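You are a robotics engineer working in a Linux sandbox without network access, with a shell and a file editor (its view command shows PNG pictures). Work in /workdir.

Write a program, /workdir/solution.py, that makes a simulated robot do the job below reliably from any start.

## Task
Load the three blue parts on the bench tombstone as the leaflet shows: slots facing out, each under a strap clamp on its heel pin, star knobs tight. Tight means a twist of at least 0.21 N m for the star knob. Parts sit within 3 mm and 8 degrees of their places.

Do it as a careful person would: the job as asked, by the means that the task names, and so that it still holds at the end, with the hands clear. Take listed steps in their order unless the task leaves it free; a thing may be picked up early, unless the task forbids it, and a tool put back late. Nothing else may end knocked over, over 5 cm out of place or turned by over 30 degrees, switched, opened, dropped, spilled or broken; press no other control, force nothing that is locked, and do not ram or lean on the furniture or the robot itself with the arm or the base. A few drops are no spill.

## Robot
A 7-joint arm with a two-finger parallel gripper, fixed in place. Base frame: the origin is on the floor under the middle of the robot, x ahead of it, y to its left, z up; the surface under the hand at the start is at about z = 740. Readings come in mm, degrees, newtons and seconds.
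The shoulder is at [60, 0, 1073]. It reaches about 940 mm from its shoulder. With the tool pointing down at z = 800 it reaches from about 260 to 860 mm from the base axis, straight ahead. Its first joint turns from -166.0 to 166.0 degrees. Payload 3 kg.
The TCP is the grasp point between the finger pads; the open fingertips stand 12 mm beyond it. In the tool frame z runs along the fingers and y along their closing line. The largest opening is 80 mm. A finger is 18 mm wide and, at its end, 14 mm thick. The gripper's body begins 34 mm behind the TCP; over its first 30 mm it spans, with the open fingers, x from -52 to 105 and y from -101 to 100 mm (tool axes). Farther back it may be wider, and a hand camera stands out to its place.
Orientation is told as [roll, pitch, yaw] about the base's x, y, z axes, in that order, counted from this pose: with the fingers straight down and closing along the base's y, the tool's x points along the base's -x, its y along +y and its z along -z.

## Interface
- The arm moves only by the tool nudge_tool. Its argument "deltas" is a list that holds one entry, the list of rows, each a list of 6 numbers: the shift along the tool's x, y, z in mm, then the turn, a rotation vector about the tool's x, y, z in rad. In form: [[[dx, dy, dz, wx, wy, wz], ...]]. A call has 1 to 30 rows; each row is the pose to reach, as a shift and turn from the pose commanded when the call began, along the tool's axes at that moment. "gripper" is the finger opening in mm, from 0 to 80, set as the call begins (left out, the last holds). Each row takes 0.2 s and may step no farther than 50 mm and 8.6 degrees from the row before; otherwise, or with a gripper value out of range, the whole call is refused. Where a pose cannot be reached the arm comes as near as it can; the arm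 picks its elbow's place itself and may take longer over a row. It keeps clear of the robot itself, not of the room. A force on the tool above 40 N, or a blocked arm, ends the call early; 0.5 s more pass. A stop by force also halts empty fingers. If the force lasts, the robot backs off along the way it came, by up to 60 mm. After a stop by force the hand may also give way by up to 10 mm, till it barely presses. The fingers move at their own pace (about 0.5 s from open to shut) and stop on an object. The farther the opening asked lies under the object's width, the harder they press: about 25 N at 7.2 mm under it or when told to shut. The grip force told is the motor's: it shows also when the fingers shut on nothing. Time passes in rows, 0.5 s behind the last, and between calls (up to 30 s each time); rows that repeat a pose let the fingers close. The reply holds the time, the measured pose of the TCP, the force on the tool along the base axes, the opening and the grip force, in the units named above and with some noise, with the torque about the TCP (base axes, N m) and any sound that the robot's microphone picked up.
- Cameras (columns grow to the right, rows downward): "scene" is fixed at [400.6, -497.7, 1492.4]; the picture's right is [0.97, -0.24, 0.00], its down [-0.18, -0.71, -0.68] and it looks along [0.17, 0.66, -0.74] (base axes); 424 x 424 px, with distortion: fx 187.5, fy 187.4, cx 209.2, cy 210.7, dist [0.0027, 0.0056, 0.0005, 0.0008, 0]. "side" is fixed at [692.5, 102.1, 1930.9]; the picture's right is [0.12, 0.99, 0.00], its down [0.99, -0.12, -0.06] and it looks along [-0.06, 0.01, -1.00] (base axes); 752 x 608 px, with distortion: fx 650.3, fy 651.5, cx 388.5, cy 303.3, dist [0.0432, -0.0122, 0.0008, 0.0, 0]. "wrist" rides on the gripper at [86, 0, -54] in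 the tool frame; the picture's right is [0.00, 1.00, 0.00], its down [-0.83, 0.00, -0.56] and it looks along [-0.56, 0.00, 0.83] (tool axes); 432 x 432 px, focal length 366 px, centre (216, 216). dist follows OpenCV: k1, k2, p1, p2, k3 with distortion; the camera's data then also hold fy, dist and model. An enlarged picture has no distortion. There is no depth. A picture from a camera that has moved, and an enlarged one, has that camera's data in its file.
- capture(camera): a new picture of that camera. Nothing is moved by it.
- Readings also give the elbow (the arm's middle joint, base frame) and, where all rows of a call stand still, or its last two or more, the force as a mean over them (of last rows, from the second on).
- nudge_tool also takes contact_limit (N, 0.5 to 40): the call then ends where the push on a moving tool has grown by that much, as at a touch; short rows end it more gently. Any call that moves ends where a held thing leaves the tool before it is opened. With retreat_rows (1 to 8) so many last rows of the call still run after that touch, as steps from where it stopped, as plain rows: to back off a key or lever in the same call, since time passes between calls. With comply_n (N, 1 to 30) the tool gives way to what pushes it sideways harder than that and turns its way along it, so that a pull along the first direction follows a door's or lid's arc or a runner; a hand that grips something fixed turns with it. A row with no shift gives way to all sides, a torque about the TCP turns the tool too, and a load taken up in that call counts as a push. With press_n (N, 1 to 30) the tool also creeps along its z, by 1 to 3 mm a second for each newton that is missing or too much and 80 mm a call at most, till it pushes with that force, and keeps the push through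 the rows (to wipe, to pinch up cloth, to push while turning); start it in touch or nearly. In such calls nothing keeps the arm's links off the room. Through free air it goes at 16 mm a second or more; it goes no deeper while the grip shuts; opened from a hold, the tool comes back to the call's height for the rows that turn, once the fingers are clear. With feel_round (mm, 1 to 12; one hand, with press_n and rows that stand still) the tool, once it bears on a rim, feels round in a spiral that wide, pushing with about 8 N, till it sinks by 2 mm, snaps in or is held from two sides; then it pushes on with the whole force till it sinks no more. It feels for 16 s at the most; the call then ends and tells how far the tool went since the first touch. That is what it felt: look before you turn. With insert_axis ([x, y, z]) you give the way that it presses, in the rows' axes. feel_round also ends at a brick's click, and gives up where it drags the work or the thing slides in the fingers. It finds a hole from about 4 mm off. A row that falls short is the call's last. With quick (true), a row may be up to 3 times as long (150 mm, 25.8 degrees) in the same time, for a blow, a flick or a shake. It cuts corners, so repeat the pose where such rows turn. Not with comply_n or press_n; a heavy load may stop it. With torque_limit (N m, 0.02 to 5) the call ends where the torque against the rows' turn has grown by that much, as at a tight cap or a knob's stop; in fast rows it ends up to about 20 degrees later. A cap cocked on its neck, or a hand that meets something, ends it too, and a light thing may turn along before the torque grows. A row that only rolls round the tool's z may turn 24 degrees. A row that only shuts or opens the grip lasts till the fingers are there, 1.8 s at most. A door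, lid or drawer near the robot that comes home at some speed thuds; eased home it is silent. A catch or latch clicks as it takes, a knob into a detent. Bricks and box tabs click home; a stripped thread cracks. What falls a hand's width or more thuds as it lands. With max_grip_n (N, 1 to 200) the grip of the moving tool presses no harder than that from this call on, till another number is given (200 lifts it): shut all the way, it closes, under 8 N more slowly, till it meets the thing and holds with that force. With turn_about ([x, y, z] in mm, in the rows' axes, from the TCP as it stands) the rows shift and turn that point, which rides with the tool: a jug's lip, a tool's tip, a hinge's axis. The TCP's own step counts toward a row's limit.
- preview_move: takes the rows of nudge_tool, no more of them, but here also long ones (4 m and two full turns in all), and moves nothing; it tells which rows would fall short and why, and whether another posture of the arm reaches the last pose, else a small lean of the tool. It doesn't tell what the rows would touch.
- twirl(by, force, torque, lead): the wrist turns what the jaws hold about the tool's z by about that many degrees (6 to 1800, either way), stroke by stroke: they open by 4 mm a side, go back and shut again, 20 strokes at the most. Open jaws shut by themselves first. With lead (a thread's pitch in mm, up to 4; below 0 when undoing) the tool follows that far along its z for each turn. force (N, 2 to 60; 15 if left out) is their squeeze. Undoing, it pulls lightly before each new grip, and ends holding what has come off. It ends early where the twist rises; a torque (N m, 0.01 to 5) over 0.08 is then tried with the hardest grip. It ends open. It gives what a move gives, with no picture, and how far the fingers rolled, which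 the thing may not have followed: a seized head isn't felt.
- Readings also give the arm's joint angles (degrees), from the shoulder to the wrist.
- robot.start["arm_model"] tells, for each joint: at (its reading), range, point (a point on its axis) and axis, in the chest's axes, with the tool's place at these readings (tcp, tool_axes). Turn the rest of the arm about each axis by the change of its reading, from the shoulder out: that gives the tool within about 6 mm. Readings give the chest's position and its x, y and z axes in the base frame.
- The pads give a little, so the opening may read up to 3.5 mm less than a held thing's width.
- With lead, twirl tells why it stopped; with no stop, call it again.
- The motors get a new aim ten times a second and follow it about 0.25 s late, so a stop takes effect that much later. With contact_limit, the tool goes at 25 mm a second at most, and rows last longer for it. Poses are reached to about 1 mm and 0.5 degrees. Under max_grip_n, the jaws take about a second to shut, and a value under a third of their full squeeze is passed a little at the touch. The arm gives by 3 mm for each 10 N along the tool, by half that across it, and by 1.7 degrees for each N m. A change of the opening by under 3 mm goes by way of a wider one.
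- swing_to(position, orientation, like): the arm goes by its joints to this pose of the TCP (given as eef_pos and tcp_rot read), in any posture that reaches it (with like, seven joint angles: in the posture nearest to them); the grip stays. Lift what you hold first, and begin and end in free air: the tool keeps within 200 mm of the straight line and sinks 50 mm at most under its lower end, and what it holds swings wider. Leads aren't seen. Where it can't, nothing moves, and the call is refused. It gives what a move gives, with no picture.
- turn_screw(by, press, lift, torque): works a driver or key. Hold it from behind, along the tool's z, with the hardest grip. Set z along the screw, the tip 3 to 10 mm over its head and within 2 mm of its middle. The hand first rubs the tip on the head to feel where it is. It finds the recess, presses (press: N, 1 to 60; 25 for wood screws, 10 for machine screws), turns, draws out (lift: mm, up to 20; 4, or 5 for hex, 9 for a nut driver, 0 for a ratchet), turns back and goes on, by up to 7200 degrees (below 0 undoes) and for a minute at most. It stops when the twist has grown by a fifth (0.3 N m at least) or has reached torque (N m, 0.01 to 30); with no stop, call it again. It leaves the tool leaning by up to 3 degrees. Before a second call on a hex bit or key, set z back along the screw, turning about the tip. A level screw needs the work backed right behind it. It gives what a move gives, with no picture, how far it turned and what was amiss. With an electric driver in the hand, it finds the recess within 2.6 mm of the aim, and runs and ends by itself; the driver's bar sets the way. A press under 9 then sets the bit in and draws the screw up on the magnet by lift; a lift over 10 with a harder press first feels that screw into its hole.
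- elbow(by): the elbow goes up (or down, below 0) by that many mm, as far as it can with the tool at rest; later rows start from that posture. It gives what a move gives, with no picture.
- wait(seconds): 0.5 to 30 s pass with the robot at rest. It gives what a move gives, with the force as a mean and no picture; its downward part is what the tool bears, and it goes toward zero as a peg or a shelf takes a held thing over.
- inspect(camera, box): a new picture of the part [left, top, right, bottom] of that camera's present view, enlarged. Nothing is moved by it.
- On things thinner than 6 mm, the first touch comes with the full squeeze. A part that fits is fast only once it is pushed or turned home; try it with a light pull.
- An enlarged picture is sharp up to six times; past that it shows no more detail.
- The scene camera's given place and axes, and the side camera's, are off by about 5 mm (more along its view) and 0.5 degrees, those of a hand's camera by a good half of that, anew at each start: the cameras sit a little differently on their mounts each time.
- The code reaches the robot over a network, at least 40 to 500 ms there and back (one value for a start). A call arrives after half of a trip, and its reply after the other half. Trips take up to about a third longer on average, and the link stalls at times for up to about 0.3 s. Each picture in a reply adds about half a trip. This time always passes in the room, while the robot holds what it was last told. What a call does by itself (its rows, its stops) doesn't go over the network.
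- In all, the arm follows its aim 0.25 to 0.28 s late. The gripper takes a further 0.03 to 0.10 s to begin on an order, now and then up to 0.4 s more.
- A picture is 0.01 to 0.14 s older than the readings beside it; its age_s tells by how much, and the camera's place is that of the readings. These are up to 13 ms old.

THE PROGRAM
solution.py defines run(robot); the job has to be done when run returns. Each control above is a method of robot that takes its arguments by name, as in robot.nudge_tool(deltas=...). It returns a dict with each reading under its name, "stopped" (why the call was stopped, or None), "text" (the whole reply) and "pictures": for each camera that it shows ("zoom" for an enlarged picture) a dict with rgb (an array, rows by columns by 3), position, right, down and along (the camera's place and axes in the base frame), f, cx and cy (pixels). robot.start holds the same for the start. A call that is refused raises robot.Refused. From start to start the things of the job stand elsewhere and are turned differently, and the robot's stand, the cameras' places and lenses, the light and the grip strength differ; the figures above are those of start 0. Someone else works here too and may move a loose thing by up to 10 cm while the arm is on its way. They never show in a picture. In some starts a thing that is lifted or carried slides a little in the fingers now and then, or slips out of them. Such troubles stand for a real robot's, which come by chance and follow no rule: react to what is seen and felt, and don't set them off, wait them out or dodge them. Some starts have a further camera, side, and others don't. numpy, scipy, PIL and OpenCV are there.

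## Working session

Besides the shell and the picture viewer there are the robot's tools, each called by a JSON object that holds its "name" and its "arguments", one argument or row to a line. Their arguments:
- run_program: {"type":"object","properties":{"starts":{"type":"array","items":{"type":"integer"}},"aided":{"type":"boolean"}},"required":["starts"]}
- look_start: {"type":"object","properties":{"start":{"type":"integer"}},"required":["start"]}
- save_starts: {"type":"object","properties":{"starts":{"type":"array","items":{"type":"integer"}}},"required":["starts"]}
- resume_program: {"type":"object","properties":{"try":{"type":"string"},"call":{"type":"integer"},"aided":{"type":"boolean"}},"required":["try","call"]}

Start 0 reads:
clock: 0.0
eef_pos: [360.5, 391.4, 1126.9]
tcp_rot: [0.0, 0.0, 0.0]
ft_force: [-0.2, 0.0, 0.8]
wrist_torque: [0.02, 0.02, -0.01]
gripper_width: 80.0
finger_force: 0.1
joint angles: [51.5, -11.4, 0.9, 123.1, 0.2, 68.3, 52.3]
elbow: [70.1, 13.8, 1399.4]
chest position: [-0.0, -0.1, 1073.1]
chest axes: [[1.0, 0.0, 0.0], [0.0, 1.0, 0.0], [0.0, 0.0, 1.0]]
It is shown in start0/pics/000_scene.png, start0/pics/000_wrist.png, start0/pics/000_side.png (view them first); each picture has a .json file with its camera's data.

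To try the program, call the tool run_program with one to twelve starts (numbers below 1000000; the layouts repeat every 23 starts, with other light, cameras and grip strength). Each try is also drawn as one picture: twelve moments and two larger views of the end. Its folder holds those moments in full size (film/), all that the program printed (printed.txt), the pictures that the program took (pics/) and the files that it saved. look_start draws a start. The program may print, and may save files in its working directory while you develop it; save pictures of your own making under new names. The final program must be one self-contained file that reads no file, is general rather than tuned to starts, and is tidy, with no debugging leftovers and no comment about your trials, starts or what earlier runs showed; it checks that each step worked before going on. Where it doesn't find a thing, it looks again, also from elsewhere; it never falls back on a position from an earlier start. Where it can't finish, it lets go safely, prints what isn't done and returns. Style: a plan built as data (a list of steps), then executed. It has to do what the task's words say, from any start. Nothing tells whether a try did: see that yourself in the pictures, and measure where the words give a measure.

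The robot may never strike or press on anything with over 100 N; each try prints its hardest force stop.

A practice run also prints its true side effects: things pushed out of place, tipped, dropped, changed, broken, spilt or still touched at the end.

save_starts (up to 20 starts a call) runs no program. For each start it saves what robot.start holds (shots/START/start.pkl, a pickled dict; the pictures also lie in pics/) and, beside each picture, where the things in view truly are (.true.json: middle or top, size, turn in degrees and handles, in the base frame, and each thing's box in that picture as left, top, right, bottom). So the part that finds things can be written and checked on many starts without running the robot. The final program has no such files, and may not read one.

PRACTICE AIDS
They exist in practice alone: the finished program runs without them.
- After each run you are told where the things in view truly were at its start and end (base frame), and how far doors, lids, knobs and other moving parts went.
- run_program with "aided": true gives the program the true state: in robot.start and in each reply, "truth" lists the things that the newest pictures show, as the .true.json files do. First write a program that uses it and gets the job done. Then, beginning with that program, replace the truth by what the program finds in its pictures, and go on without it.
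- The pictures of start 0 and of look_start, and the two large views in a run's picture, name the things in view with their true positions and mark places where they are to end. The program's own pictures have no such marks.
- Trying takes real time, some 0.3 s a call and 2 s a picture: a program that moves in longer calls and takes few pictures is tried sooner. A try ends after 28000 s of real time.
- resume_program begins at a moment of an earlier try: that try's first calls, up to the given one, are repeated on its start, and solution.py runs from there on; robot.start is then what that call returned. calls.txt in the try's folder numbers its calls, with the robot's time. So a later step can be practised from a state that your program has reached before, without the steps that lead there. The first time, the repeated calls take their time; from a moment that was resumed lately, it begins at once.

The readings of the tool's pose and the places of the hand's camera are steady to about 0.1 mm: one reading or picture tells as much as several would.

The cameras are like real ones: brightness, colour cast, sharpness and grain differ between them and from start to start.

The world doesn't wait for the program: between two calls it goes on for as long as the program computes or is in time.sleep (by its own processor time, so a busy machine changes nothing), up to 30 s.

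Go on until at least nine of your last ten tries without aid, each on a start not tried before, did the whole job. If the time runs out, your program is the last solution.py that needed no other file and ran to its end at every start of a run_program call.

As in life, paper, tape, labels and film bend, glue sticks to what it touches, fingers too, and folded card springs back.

```bash
cd /workdir; ls -laR . | head -50; for f in start0/pics/*.json; do echo $f; cat $f; echo; done
```

```text
.:
total 16
drwxr-xr-x  4 agent agent 4096 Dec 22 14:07 .
drwxr-xr-x 22 root  root  4096 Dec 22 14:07 ..
drwxr-xr-x  2 agent agent 4096 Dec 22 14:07 pics
drwxr-xr-x  3 agent agent 4096 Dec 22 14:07 start0

./pics:
total 8
drwxr-xr-x 2 agent agent 4096 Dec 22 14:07 .
drwxr-xr-x 4 agent agent 4096 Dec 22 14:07 ..

./start0:
total 12
drwxr-xr-x 3 agent agent 4096 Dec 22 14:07 .
drwxr-xr-x 4 agent agent 4096 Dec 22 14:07 ..
drwxr-xr-x 2 agent agent 4096 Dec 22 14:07 pics

./start0/pics:
total 1004
drwxr-xr-x 2 agent agent   4096 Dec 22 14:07 .
drwxr-xr-x 3 agent agent   4096 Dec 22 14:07 ..
-rw-r--r-- 1 agent agent    273 Jan  1  1970 000_scene.json
-rw-r--r-- 1 agent agent 292086 Jan  1  1970 000_scene.png
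-rw-r--r-- 1 agent agent    269 Jan  1  1970 000_side.json
-rw-r--r-- 1 agent agent 521264 Jan  1  1970 000_side.png
-rw-r--r-- 1 agent agent    192 Jan  1  1970 000_wrist.json
-rw-r--r-- 1 agent agent 188284 Jan  1  1970 000_wrist.png
start0/pics/000_scene.json
{"position": [400.6, -497.7, 1492.4], "right": [0.9698, -0.244, 0.0], "down": [-0.1796, -0.7136, -0.6772], "along": [0.1652, 0.6567, -0.7358], "f": 187.5, "cx": 209.2, "cy": 210.7, "fy": 187.4, "dist": [0.0027, 0.0056, 0.0005, 0.0008, 0], "model": "radial", "age_s": 0.048}
start0/pics/000_side.json
{"position": [692.5, 102.1, 1930.9], "right": [0.1228, 0.9924, 0.0], "down": [0.9905, -0.1226, -0.0631], "along": [-0.0626, 0.0077, -0.998], "f": 650.3, "cx": 388.5, "cy": 303.3, "fy": 651.5, "dist": [0.0432, -0.0122, 0.0008, 0.0, 0], "model": "radial", "age_s": 0.044}
start0/pics/000_wrist.json
{"position": [275.5, 390.3, 1180.8], "right": [0.0007, 1.0, 0.001], "down": [0.8272, -0.0012, 0.5619], "along": [0.5619, 0.0005, -0.8272], "f": 366.2, "cx": 216.0, "cy": 216.0, "age_s": 0.039}
```

View /workdir/start0/pics/000_scene.png

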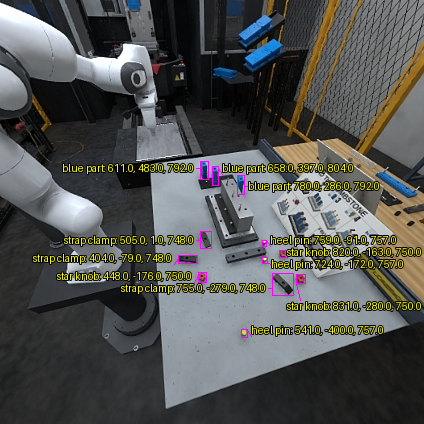

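View /workdir/start0/pics/000_wrist.png

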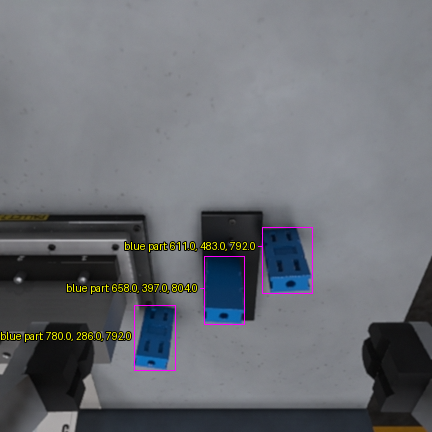

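View /workdir/start0/pics/000_side.png

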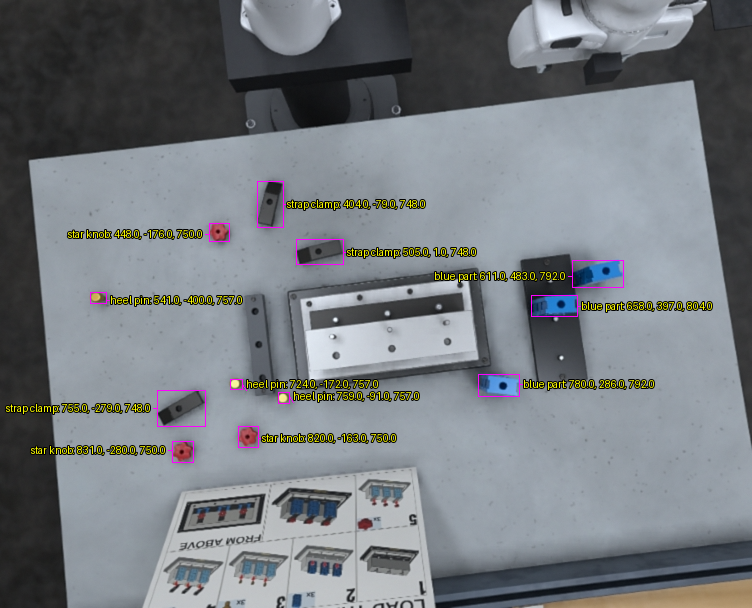

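{"name": "save_starts", "arguments": {
  "starts": [0,1,2,3,4,5,6,7,8,9,10,11,12,13,14,15,16,17,18,19]
}}

```text
shots/0: start.pkl, pics/000_scene.true.json, pics/000_wrist.true.json, pics/000_side.true.json
shots/1: start.pkl, pics/000_scene.true.json, pics/000_wrist.true.json, pics/000_side.true.json
shots/2: start.pkl, pics/000_scene.true.json, pics/000_wrist.true.json, pics/000_side.true.json
shots/3: start.pkl, pics/000_scene.true.json, pics/000_wrist.true.json, pics/000_side.true.json
shots/4: start.pkl, pics/000_scene.true.json, pics/000_wrist.true.json, pics/000_side.true.json
shots/5: start.pkl, pics/000_scene.true.json, pics/000_wrist.true.json, pics/000_side.true.json
shots/6: start.pkl, pics/000_scene.true.json, pics/000_wrist.true.json, pics/000_side.true.json
shots/7: start.pkl, pics/000_scene.true.json, pics/000_wrist.true.json, pics/000_side.true.json
shots/8: start.pkl, pics/000_scene.true.json, pics/000_wrist.true.json, pics/000_side.true.json
shots/9: start.pkl, pics/000_scene.true.json, pics/000_wrist.true.json, pics/000_side.true.json
shots/10: start.pkl, pics/000_scene.true.json, pics/000_wrist.true.json, pics/000_side.true.json
shots/11: start.pkl, pics/000_scene.true.json, pics/000_wrist.true.json, pics/000_side.true.json
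shots/12: start.pkl, pics/000_scene.true.json, pics/000_wrist.true.json, pics/000_side.true.json
shots/13: start.pkl, pics/000_scene.true.json, pics/000_wrist.true.json, pics/000_side.true.json
shots/14: start.pkl, pics/000_scene.true.json, pics/000_wrist.true.json, pics/000_side.true.json
shots/15: start.pkl, pics/000_scene.true.json, pics/000_wrist.true.json, pics/000_side.true.json
shots/16: start.pkl, pics/000_scene.true.json, pics/000_wrist.true.json, pics/000_side.true.json
shots/17: start.pkl, pics/000_scene.true.json, pics/000_wrist.true.json, pics/000_side.true.json
shots/18: start.pkl, pics/000_scene.true.json, pics/000_wrist.true.json, pics/000_side.true.json
shots/19: start.pkl, pics/000_scene.true.json, pics/000_wrist.true.json, pics/000_side.true.json
```

```bash
cd /workdir; nproc; free -g; python3 -V; python3 -c "import cv2, numpy, scipy; print(cv2.__version__, numpy.__version__, scipy.__version__)"; pip list 2>/dev/null | head -80
```

```text
2
               total        used        free      shared  buff/cache   available
Mem:               3           0           3           0           0           3
Swap:              0           0           0
Python 3.13.15
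4.12.0 2.3.5 1.16.1
```

{"name": "save_starts", "arguments": {
  "starts": [20,21,22,23,24,25,26,27,28,29]
}}

```text
shots/20: start.pkl, pics/000_scene.true.json, pics/000_wrist.true.json, pics/000_side.true.json
shots/21: start.pkl, pics/000_scene.true.json, pics/000_wrist.true.json, pics/000_side.true.json
shots/22: start.pkl, pics/000_scene.true.json, pics/000_wrist.true.json, pics/000_side.true.json
shots/23: start.pkl, pics/000_scene.true.json, pics/000_wrist.true.json, pics/000_side.true.json
shots/24: start.pkl, pics/000_scene.true.json, pics/000_wrist.true.json, pics/000_side.true.json
shots/25: start.pkl, pics/000_scene.true.json, pics/000_wrist.true.json, pics/000_side.true.json
shots/26: start.pkl, pics/000_scene.true.json, pics/000_wrist.true.json, pics/000_side.true.json
shots/27: start.pkl, pics/000_scene.true.json, pics/000_wrist.true.json, pics/000_side.true.json
shots/28: start.pkl, pics/000_scene.true.json, pics/000_wrist.true.json, pics/000_side.true.json
shots/29: start.pkl, pics/000_scene.true.json, pics/000_wrist.true.json, pics/000_side.true.json
```

```bash
cd /workdir; ls -R shots/0; for f in shots/0/pics/*.true.json; do echo $f; cat $f; echo; done; python3 -c "
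import pickle
d=pickle.load(open('shots/0/start.pkl','rb'))
for k,v in d.items():
    if k=='pictures':
        for c,p in v.items(): print(c,{a:(b if a!='rgb' else b.shape) for a,b in p.items()})
    else: print(k,v)
"
```

```text
shots/0:
pics
start.pkl

shots/0/pics:
000_scene.json
000_scene.png
000_scene.true.json
000_side.json
000_side.png
000_side.true.json
000_wrist.json
000_wrist.png
000_wrist.true.json
shots/0/pics/000_scene.true.json
{"time_s": 0.0, "things": [{"name": "blue part", "centre": [780.0, 286.0, 792.0], "size": [52.0, 28.0, 104.0], "yaw": -103.0, "tilt": 0, "foot_top_z": [740.0, 844.0], "box": [237, 175, 244, 194]}, {"name": "heel pin", "centre": [759.0, -91.0, 757.0], "size": [18.0, 18.0, 34.0], "yaw": -56.0, "tilt": 0, "foot_top_z": [740.0, 774.0], "box": [262, 240, 266, 246]}, {"name": "strap clamp", "centre": [505.0, 1.0, 748.0], "size": [26.0, 82.0, 16.0], "yaw": 7.0, "tilt": 0, "foot_top_z": [740.0, 756.0], "box": [200, 231, 211, 248]}, {"name": "blue part", "centre": [611.0, 483.0, 792.0], "size": [52.0, 28.0, 104.0], "yaw": -86.0, "tilt": 0, "foot_top_z": [740.0, 844.0], "box": [200, 161, 208, 179]}, {"name": "heel pin", "centre": [541.0, -400.0, 757.0], "size": [18.0, 18.0, 34.0], "yaw": 15.0, "tilt": 0, "foot_top_z": [740.0, 774.0], "box": [241, 329, 247, 337]}, {"name": "strap clamp", "centre": [404.0, -79.0, 748.0], "size": [26.0, 82.0, 16.0], "yaw": -110.0, "tilt": 0, "foot_top_z": [740.0, 756.0], "box": [178, 255, 197, 263]}, {"name": "blue part", "centre": [658.0, 397.0, 804.0], "size": [52.0, 28.0, 104.0], "yaw": 86.0, "tilt": 0, "foot_top_z": [752.0, 856.0], "box": [212, 166, 218, 185]}, {"name": "heel pin", "centre": [724.0, -172.0, 757.0], "size": [18.0, 18.0, 34.0], "yaw": 29.0, "tilt": 0, "foot_top_z": [740.0, 774.0], "box": [262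, 257, 267, 263]}, {"name": "strap clamp", "centre": [755.0, -279.0, 748.0], "size": [26.0, 82.0, 16.0], "yaw": 22.0, "tilt": 0, "foot_top_z": [740.0, 756.0], "box": [272, 273, 293, 295]}, {"name": "star knob", "centre": [820.0, -163.0, 750.0], "size": [32.0, 32.0, 21.0], "yaw": -80.0, "tilt": 0, "foot_top_z": [740.0, 761.0], "box": [279, 250, 287, 257]}, {"name": "star knob", "centre": [831.0, -280.0, 750.0], "size": [32.0, 32.0, 21.0], "yaw": -17.0, "tilt": 0, "foot_top_z": [740.0, 761.0], "box": [296, 274, 305, 283]}, {"name": "star knob", "centre": [448.0, -176.0, 750.0], "size": [32.0, 32.0, 21.0], "yaw": -90.0, "tilt": 0, "foot_top_z": [740.0, 761.0], "box": [198, 272, 206, 282]}]}
shots/0/pics/000_side.true.json
{"time_s": 0.0, "things": [{"name": "blue part", "centre": [780.0, 286.0, 792.0], "size": [52.0, 28.0, 104.0], "yaw": -103.0, "tilt": 0, "foot_top_z": [740.0, 844.0], "box": [478, 374, 519, 396]}, {"name": "heel pin", "centre": [759.0, -91.0, 757.0], "size": [18.0, 18.0, 34.0], "yaw": -56.0, "tilt": 0, "foot_top_z": [740.0, 774.0], "box": [278, 392, 289, 403]}, {"name": "strap clamp", "centre": [505.0, 1.0, 748.0], "size": [26.0, 82.0, 16.0], "yaw": 7.0, "tilt": 0, "foot_top_z": [740.0, 756.0], "box": [296, 239, 343, 264]}, {"name": "blue part", "centre": [611.0, 483.0, 792.0], "size": [52.0, 28.0, 104.0], "yaw": -86.0, "tilt": 0, "foot_top_z": [740.0, 844.0], "box": [572, 260, 623, 287]}, {"name": "heel pin", "centre": [541.0, -400.0, 757.0], "size": [18.0, 18.0, 34.0], "yaw": 15.0, "tilt": 0, "foot_top_z": [740.0, 774.0], "box": [90, 292, 106, 303]}, {"name": "strap clamp", "centre": [404.0, -79.0, 748.0], "size": [26.0, 82.0, 16.0], "yaw": -110.0, "tilt": 0, "foot_top_z": [740.0, 756.0], "box": [257, 181, 283, 227]}, {"name": "blue part", "centre": [658.0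, 397.0, 804.0], "size": [52.0, 28.0, 104.0], "yaw": 86.0, "tilt": 0, "foot_top_z": [752.0, 856.0], "box": [531, 295, 577, 316]}, {"name": "heel pin", "centre": [724.0, -172.0, 757.0], "size": [18.0, 18.0, 34.0], "yaw": 29.0, "tilt": 0, "foot_top_z": [740.0, 774.0], "box": [230, 379, 242, 389]}, {"name": "strap clamp", "centre": [755.0, -279.0, 748.0], "size": [26.0, 82.0, 16.0], "yaw": 22.0, "tilt": 0, "foot_top_z": [740.0, 756.0], "box": [157, 390, 205, 426]}, {"name": "star knob", "centre": [820.0, -163.0, 750.0], "size": [32.0, 32.0, 21.0], "yaw": -80.0, "tilt": 0, "foot_top_z": [740.0, 761.0], "box": [238, 426, 258, 447]}, {"name": "star knob", "centre": [831.0, -280.0, 750.0], "size": [32.0, 32.0, 21.0], "yaw": -17.0, "tilt": 0, "foot_top_z": [740.0, 761.0], "box": [172, 441, 193, 462]}, {"name": "star knob", "centre": [448.0, -176.0, 750.0], "size": [32.0, 32.0, 21.0], "yaw": -90.0, "tilt": 0, "foot_top_z": [740.0, 761.0], "box": [209, 223, 229, 241]}]}
shots/0/pics/000_wrist.true.json
{"time_s": 0.0, "things": [{"name": "blue part", "centre": [780.0, 286.0, 792.0], "size": [52.0, 28.0, 104.0], "yaw": -103.0, "tilt": 0, "foot_top_z": [740.0, 844.0], "box": [134, 305, 175, 370]}, {"name": "heel pin", "centre": [759.0, -91.0, 757.0], "size": [18.0, 18.0, 34.0], "yaw": -56.0, "tilt": 0, "foot_top_z": [740.0, 774.0]}, {"name": "strap clamp", "centre": [505.0, 1.0, 748.0], "size": [26.0, 82.0, 16.0], "yaw": 7.0, "tilt": 0, "foot_top_z": [740.0, 756.0]}, {"name": "blue part", "centre": [611.0, 483.0, 792.0], "size": [52.0, 28.0, 104.0], "yaw": -86.0, "tilt": 0, "foot_top_z": [740.0, 844.0], "box": [262, 227, 312, 293]}, {"name": "heel pin", "centre": [541.0, -400.0, 757.0], "size": [18.0, 18.0, 34.0], "yaw": 15.0, "tilt": 0, "foot_top_z": [740.0, 774.0]}, {"name": "strap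 clamp", "centre": [404.0, -79.0, 748.0], "size": [26.0, 82.0, 16.0], "yaw": -110.0, "tilt": 0, "foot_top_z": [740.0, 756.0]}, {"name": "blue part", "centre": [658.0, 397.0, 804.0], "size": [52.0, 28.0, 104.0], "yaw": 86.0, "tilt": 0, "foot_top_z": [752.0, 856.0], "box": [204, 256, 244, 324]}, {"name": "heel pin", "centre": [724.0, -172.0, 757.0], "size": [18.0, 18.0, 34.0], "yaw": 29.0, "tilt": 0, "foot_top_z": [740.0, 774.0]}, {"name": "strap clamp", "centre": [755.0, -279.0, 748.0], "size": [26.0, 82.0, 16.0], "yaw": 22.0, "tilt": 0, "foot_top_z": [740.0, 756.0]}, {"name": "star knob", "centre": [820.0, -163.0, 750.0], "size": [32.0, 32.0, 21.0], "yaw": -80.0, "tilt": 0, "foot_top_z": [740.0, 761.0]}, {"name": "star knob", "centre": [831.0, -280.0, 750.0], "size": [32.0, 32.0, 21.0], "yaw": -17.0, "tilt": 0, "foot_top_z": [740.0, 761.0]}, {"name": "star knob", "centre": [448.0, -176.0, 750.0], "size": [32.0, 32.0, 21.0], "yaw": -90.0, "tilt": 0, "foot_top_z": [740.0, 761.0]}]}
stopped None
text clock: 0.0
eef_pos: [360.5, 391.4, 1126.9]
tcp_rot: [0.0, 0.0, 0.0]
ft_force: [-0.2, 0.0, 0.8]
wrist_torque: [0.02, 0.02, -0.01]
gripper_width: 80.0
finger_force: 0.1
joint angles: [51.5, -11.4, 0.9, 123.1, 0.2, 68.3, 52.3]
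elbow: [70.1, 13.8, 1399.4]
chest position: [-0.0, -0.1, 1073.1]
chest axes: [[1.0, 0.0, 0.0], [0.0, 1.0, 0.0], [0.0, 0.0, 1.0]]
clock 0.0
eef_pos [360.5, 391.4, 1126.9]
tcp_rot [0.0, 0.0, 0.0]
ft_force [-0.2, 0.0, 0.8]
wrist_torque [0.02, 0.02, -0.01]
gripper_width 80.0
finger_force 0.1
joint angles [51.5, -11.4, 0.9, 123.1, 0.2, 68.3, 52.3]
elbow [70.1, 13.8, 1399.4]
chest position [-0.0, -0.1, 1073.1]
chest axes [[1.0, 0.0, 0.0], [0.0, 1.0, 0.0], [0.0, 0.0, 1.0]]
scene {'position': array([ 400.6, -497.7, 1492.4]), 'right': array([ 0.9698, -0.244 ,  0.    ]), 'down': array([-0.1796, -0.7136, -0.6772]), 'along': array([ 0.1652,  0.6567, -0.7358]), 'f': 187.5, 'cx': 209.2, 'cy': 210.7, 'fy': 187.4, 'dist': array([0.0027, 0.0056, 0.0005, 0.0008, 0.    ]), 'model': 'radial', 'age_s': 0.048, 'rgb': (424, 424, 3)}
wrist {'position': array([ 275.5,  390.3, 1180.8]), 'right': array([7.e-04, 1.e+00, 1.e-03]), 'down': array([ 0.8272, -0.0012,  0.5619]), 'along': array([ 5.619e-01,  5.000e-04, -8.272e-01]), 'f': 366.2, 'cx': 216.0, 'cy': 216.0, 'age_s': 0.039, 'rgb': (432, 432, 3)}
side {'position': array([ 692.5,  102.1, 1930.9]), 'right': array([0.1228, 0.9924, 0.    ]), 'down': array([ 0.9905, -0.1226, -0.0631]), 'along': array([-0.0626,  0.0077, -0.998 ]), 'f': 650.3, 'cx': 388.5, 'cy': 303.3, 'fy': 651.5, 'dist': array([ 0.0432, -0.0122,  0.0008,  0.    ,  0.    ]), 'model': 'radial', 'age_s': 0.044, 'rgb': (608, 752, 3)}
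arm_model {'at': [51.51, -11.43, 0.9, 123.09, 0.19, 68.34, 52.33], 'range': [[-164.0, 164.0], [-99.0, 99.0], [-164.0, 164.0], [6.0, 174.0], [-164.0, 164.0], [-33.0, 179.0], [-209.0, 119.0]], 'point': [[60.0, 0.0, 0.0], [60.0, 0.0, 0.0], [21.0, -49.0, 309.7], [70.3, 15.1, 326.1], [306.8, 321.8, 261.0], [306.8, 321.8, 261.0], [360.6, 391.5, 154.0]], 'axis': [[0.0, 0.0, 1.0], [-0.7827, 0.6224, 0.0], [-0.1234, -0.1552, 0.9802], [-0.7922, 0.6102, -0.0031], [0.568, 0.7356, -0.3691], [-0.7915, 0.6112, 0.0], [0.0001, 0.0, -1.0]], 'slides': [False, False, False, False, False, False, False], 'tcp': [360.6, 391.5, 54.0], 'tool_axes': [[-1.0, 0.0001, -0.0001], [0.0001, 1.0, 0.0], [0.0001, 0.0, -1.0]]}
```

```bash
cd /workdir; mkdir -p v; cat > mont.py <<'E'
import sys, cv2, numpy as np
def mont(files, out, cols=3, scale=1.0, labels=None):
    ims=[]
    for i,f in enumerate(files):
        im=cv2.imread(f) if isinstance(f,str) else f
        if im is None: im=np.zeros((10,10,3),np.uint8)
        im=cv2.resize(im,None,fx=scale,fy=scale,interpolation=cv2.INTER_CUBIC if scale>1 else cv2.INTER_AREA)
        lab = labels[i] if labels else (f[-28:] if isinstance(f,str) else str(i))
        cv2.putText(im,lab,(3,14),cv2.FONT_HERSHEY_SIMPLEX,0.45,(0,255,255),1)
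        ims.append(im)
    h=max(i.shape[0] for i in ims); w=max(i.shape[1] for i in ims)
    rows=(len(ims)+cols-1)//cols
    M=np.zeros((rows*h,cols*w,3),np.uint8)
    for k,im in enumerate(ims):
        r,c=divmod(k,cols); M[r*h:r*h+im.shape[0],c*w:c*w+im.shape[1]]=im
    cv2.imwrite(out,M)
if __name__=='__main__':
    mont(sys.argv[4:],sys.argv[1],int(sys.argv[2]),float(sys.argv[3]))
E
python3 - <<'E'
import cv2
im=cv2.imread('shots/0/pics/000_side.png')
cv2.imwrite('v/a.png',cv2.resize(im[170:608,70:640],None,fx=2.6,fy=2.6,interpolation=cv2.INTER_CUBIC))
import pickle
for s in range(30):
    d=pickle.load(open(f'shots/{s}/start.pkl','rb'))
    print(s,d['eef_pos'],d['tcp_rot'],d['chest position'],{c:(p['position'].round().tolist(),p['f'],p['rgb'].shape[:2]) for c,p in d['pictures'].items()})
E
python3 mont.py v/b.png 3 0.75 shots/{1,2,3,4,5,6,7,8,9}/pics/000_side.png
```

```text
0 [360.5, 391.4, 1126.9] [0.0, 0.0, 0.0] [-0.0, -0.1, 1073.1] {'scene': ([401.0, -498.0, 1492.0], 187.5, (424, 424)), 'wrist': ([276.0, 390.0, 1181.0], 366.2, (432, 432)), 'side': ([692.0, 102.0, 1931.0], 650.3, (608, 752))}
1 [399.0, -88.7, 1072.2] [0.0, 0.0, 0.0] [0.0, -0.1, 1073.0] {'scene': ([52.0, 498.0, 1333.0], 182.8, (424, 424)), 'wrist': ([314.0, -89.0, 1126.0], 366.2, (432, 432)), 'side': ([404.0, 228.0, 1848.0], 614.0, (608, 752))}
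2 [509.5, -6.2, 1081.8] [0.0, 0.0, 0.0] [-0.1, 0.1, 1073.0] {'scene': ([400.0, -648.0, 1492.0], 169.5, (424, 424)), 'wrist': ([424.0, -7.0, 1136.0], 366.2, (432, 432)), 'side': ([21.0, -371.0, 2118.0], 790.7, (608, 752))}
3 [473.4, -43.7, 1119.5] [0.0, 0.0, 0.0] [0.0, 0.2, 1072.9] {'scene': ([401.0, -648.0, 1492.0], 182.6, (424, 424)), 'wrist': ([388.0, -43.0, 1174.0], 366.2, (432, 432)), 'side': ([260.0, -262.0, 2206.0], 825.2, (608, 752))}
4 [531.1, -72.5, 1098.2] [0.0, 0.0, 0.0] [-0.0, 0.0, 1073.0] {'scene': ([402.0, -498.0, 1332.0], 180.3, (424, 424)), 'wrist': ([444.0, -72.0, 1152.0], 366.2, (432, 432)), 'side': ([161.0, 462.0, 2224.0], 825.2, (608, 752))}
5 [339.1, -163.0, 1106.4] [0.0, 0.0, 0.0] [0.0, -0.0, 1072.9] {'scene': ([400.0, -498.0, 1492.0], 161.0, (424, 424)), 'wrist': ([253.0, -164.0, 1160.0], 366.2, (432, 432)), 'side': ([405.0, -325.0, 1891.0], 641.4, (608, 752))}
6 [413.4, 96.0, 1118.8] [0.0, 0.0, 0.0] [0.0, -0.1, 1072.9] {'scene': ([53.0, 648.0, 1334.0], 190.4, (424, 424)), 'wrist': ([326.0, 95.0, 1172.0], 366.2, (432, 432)), 'side': ([268.0, -3.0, 1923.0], 571.7, (608, 752))}
7 [410.3, 319.8, 1088.8] [0.0, 0.0, 0.0] [-0.3, 0.1, 1073.2] {'scene': ([401.0, -498.0, 1332.0], 139.5, (424, 424)), 'wrist': ([325.0, 321.0, 1142.0], 366.2, (432, 432)), 'side': ([249.0, -24.0, 1844.0], 711.6, (608, 752))}
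8 [528.2, -4.1, 1085.1] [0.0, 0.0, 0.1] [0.1, -0.1, 1072.7] {'scene': ([221.0, -499.0, 1492.0], 160.3, (424, 424)), 'wrist': ([441.0, -4.0, 1139.0], 366.2, (432, 432)), 'side': ([452.0, -129.0, 1911.0], 681.2, (608, 752))}
9 [386.7, 138.1, 1069.3] [0.0, 0.0, 0.0] [-0.1, 0.1, 1073.0] {'scene': ([221.0, -498.0, 1492.0], 164.2, (424, 424)), 'wrist': ([300.0, 137.0, 1123.0], 366.2, (432, 432)), 'side': ([184.0, -215.0, 2267.0], 825.2, (608, 752))}
10 [436.5, -37.2, 1156.8] [0.0, 0.0, 0.0] [0.0, -0.1, 1073.0] {'scene': ([401.0, -648.0, 1493.0], 181.8, (424, 424)), 'wrist': ([351.0, -36.0, 1210.0], 366.2, (432, 432)), 'side': ([665.0, 199.0, 1957.0], 589.5, (608, 752))}
11 [363.4, 225.3, 1101.9] [0.0, 0.0, 0.0] [-0.1, -0.2, 1072.9] {'scene': ([400.0, -647.0, 1491.0], 173.9, (424, 424)), 'wrist': ([276.0, 226.0, 1156.0], 366.2, (432, 432)), 'side': ([354.0, -317.0, 1922.0], 563.9, (608, 752))}
12 [510.9, -161.0, 1075.1] [0.0, 0.0, 0.0] [-0.0, 0.0, 1073.1] {'scene': ([221.0, -649.0, 1332.0], 139.5, (424, 424)), 'wrist': ([426.0, -161.0, 1129.0], 366.2, (432, 432)), 'side': ([234.0, -333.0, 1916.0], 626.8, (608, 752))}
13 [473.3, -187.5, 1088.8] [0.0, 0.0, 0.0] [0.2, 0.1, 1072.8] {'scene': ([222.0, -648.0, 1333.0], 215.2, (424, 424)), 'wrist': ([388.0, -186.0, 1143.0], 366.2, (432, 432)), 'side': ([192.0, -221.0, 2218.0], 745.8, (608, 752))}
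14 [417.2, 32.2, 1165.5] [0.0, 0.0, 0.0] [0.1, -0.0, 1073.0] {'scene': ([401.0, -498.0, 1492.0], 176.3, (424, 424)), 'wrist': ([330.0, 33.0, 1219.0], 366.2, (432, 432)), 'side': ([688.0, -167.0, 1964.0], 547.8, (608, 752))}
15 [546.7, 10.8, 1162.8] [0.0, 0.0, 0.0] [-0.1, 0.1, 1072.8] {'scene': ([402.0, -498.0, 1333.0], 176.1, (424, 424)), 'wrist': ([462.0, 10.0, 1217.0], 366.2, (432, 432)), 'side': ([815.0, 271.0, 1836.0], 598.6, (608, 752))}
16 [544.3, -126.0, 1123.6] [0.0, 0.0, 0.0] [0.1, 0.1, 1072.9] {'scene': ([401.0, 498.0, 1492.0], 157.4, (424, 424)), 'wrist': ([459.0, -126.0, 1177.0], 366.2, (432, 432)), 'side': ([198.0, -25.0, 2221.0], 825.2, (608, 752))}
17 [531.4, 152.6, 1153.9] [0.0, 0.0, 0.0] [0.0, 0.1, 1073.0] {'scene': ([400.0, -648.0, 1492.0], 203.1, (424, 424)), 'wrist': ([446.0, 152.0, 1208.0], 366.2, (432, 432)), 'side': ([367.0, -189.0, 1845.0], 626.5, (608, 752))}
18 [266.9, 380.9, 1150.0] [0.0, 0.0, 0.0] [-0.0, 0.1, 1072.9] {'scene': ([52.0, -647.0, 1494.0], 157.3, (424, 424)), 'wrist': ([180.0, 382.0, 1204.0], 366.2, (432, 432)), 'side': ([193.0, 1.0, 1880.0], 659.6, (608, 752))}
19 [433.7, 217.3, 1083.1] [0.0, 0.0, 0.0] [-0.0, -0.1, 1073.0] {'scene': ([401.0, -498.0, 1492.0], 214.7, (424, 424)), 'wrist': ([347.0, 216.0, 1137.0], 366.2, (432, 432)), 'side': ([261.0, -100.0, 2225.0], 825.2, (608, 752))}
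20 [437.3, -86.3, 1119.4] [0.0, 0.0, 0.0] [0.2, -0.1, 1073.1] {'scene': ([401.0, -647.0, 1493.0], 178.6, (424, 424)), 'wrist': ([352.0, -86.0, 1173.0], 366.2, (432, 432)), 'side': ([391.0, -186.0, 1881.0], 577.9, (608, 752))}
21 [271.4, 402.1, 1146.8] [0.0, 0.0, 0.0] [0.1, 0.1, 1073.1] {'scene': ([400.0, 648.0, 1492.0], 160.3, (424, 424)), 'wrist': ([185.0, 401.0, 1200.0], 366.2, (432, 432)), 'side': ([280.0, 47.0, 1887.0], 702.1, (608, 752))}
22 [413.6, -181.8, 1110.6] [0.0, 0.0, 0.0] [-0.1, -0.1, 1073.1] {'scene': ([221.0, 648.0, 1493.0], 189.6, (424, 424)), 'wrist': ([326.0, -181.0, 1164.0], 366.2, (432, 432)), 'side': ([747.0, 96.0, 1968.0], 606.2, (608, 752))}
23 [479.0, 205.3, 1103.9] [0.0, 0.0, 0.0] [0.1, -0.0, 1073.1] {'scene': ([221.0, -498.0, 1492.0], 205.8, (424, 424)), 'wrist': ([393.0, 206.0, 1158.0], 366.2, (432, 432)), 'side': ([432.0, 69.0, 1913.0], 616.6, (608, 752))}
24 [361.1, 220.1, 1145.1] [0.0, 0.0, 0.0] [-0.1, -0.0, 1072.9] {'scene': ([401.0, 648.0, 1492.0], 158.0, (424, 424)), 'wrist': ([276.0, 221.0, 1199.0], 366.2, (432, 432)), 'side': ([404.0, 91.0, 1864.0], 696.3, (608, 752))}
25 [417.1, 13.9, 1162.7] [0.0, 0.0, 0.0] [-0.1, -0.1, 1073.1] {'scene': ([400.0, -648.0, 1492.0], 148.0, (424, 424)), 'wrist': ([332.0, 14.0, 1216.0], 366.2, (432, 432)), 'side': ([382.0, -67.0, 1791.0], 636.3, (608, 752))}
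26 [353.0, 174.2, 1171.4] [0.0, 0.0, 0.0] [-0.1, -0.1, 1073.1] {'scene': ([401.0, -498.0, 1492.0], 193.1, (424, 424)), 'wrist': ([268.0, 174.0, 1226.0], 366.2, (432, 432)), 'side': ([357.0, 87.0, 1881.0], 667.1, (608, 752))}
27 [464.6, -131.7, 1099.8] [0.0, 0.0, 0.0] [-0.1, -0.1, 1072.9] {'scene': ([401.0, -647.0, 1333.0], 193.7, (424, 424)), 'wrist': ([379.0, -131.0, 1154.0], 366.2, (432, 432)), 'side': ([658.0, -66.0, 1964.0], 490.4, (608, 752))}
28 [359.6, 269.4, 1114.3] [0.0, 0.0, 0.0] [-0.1, -0.1, 1072.9] {'scene': ([221.0, -648.0, 1492.0], 175.3, (424, 424)), 'wrist': ([272.0, 268.0, 1168.0], 366.2, (432, 432)), 'side': ([382.0, -59.0, 1921.0], 538.5, (608, 752))}
29 [479.9, -24.6, 1154.2] [0.0, 0.0, 0.0] [-0.1, -0.1, 1072.9] {'scene': ([221.0, 648.0, 1492.0], 201.2, (424, 424)), 'wrist': ([395.0, -24.0, 1208.0], 366.2, (432, 432)), 'side': ([716.0, -94.0, 1993.0], 577.0, (608, 752))}
```

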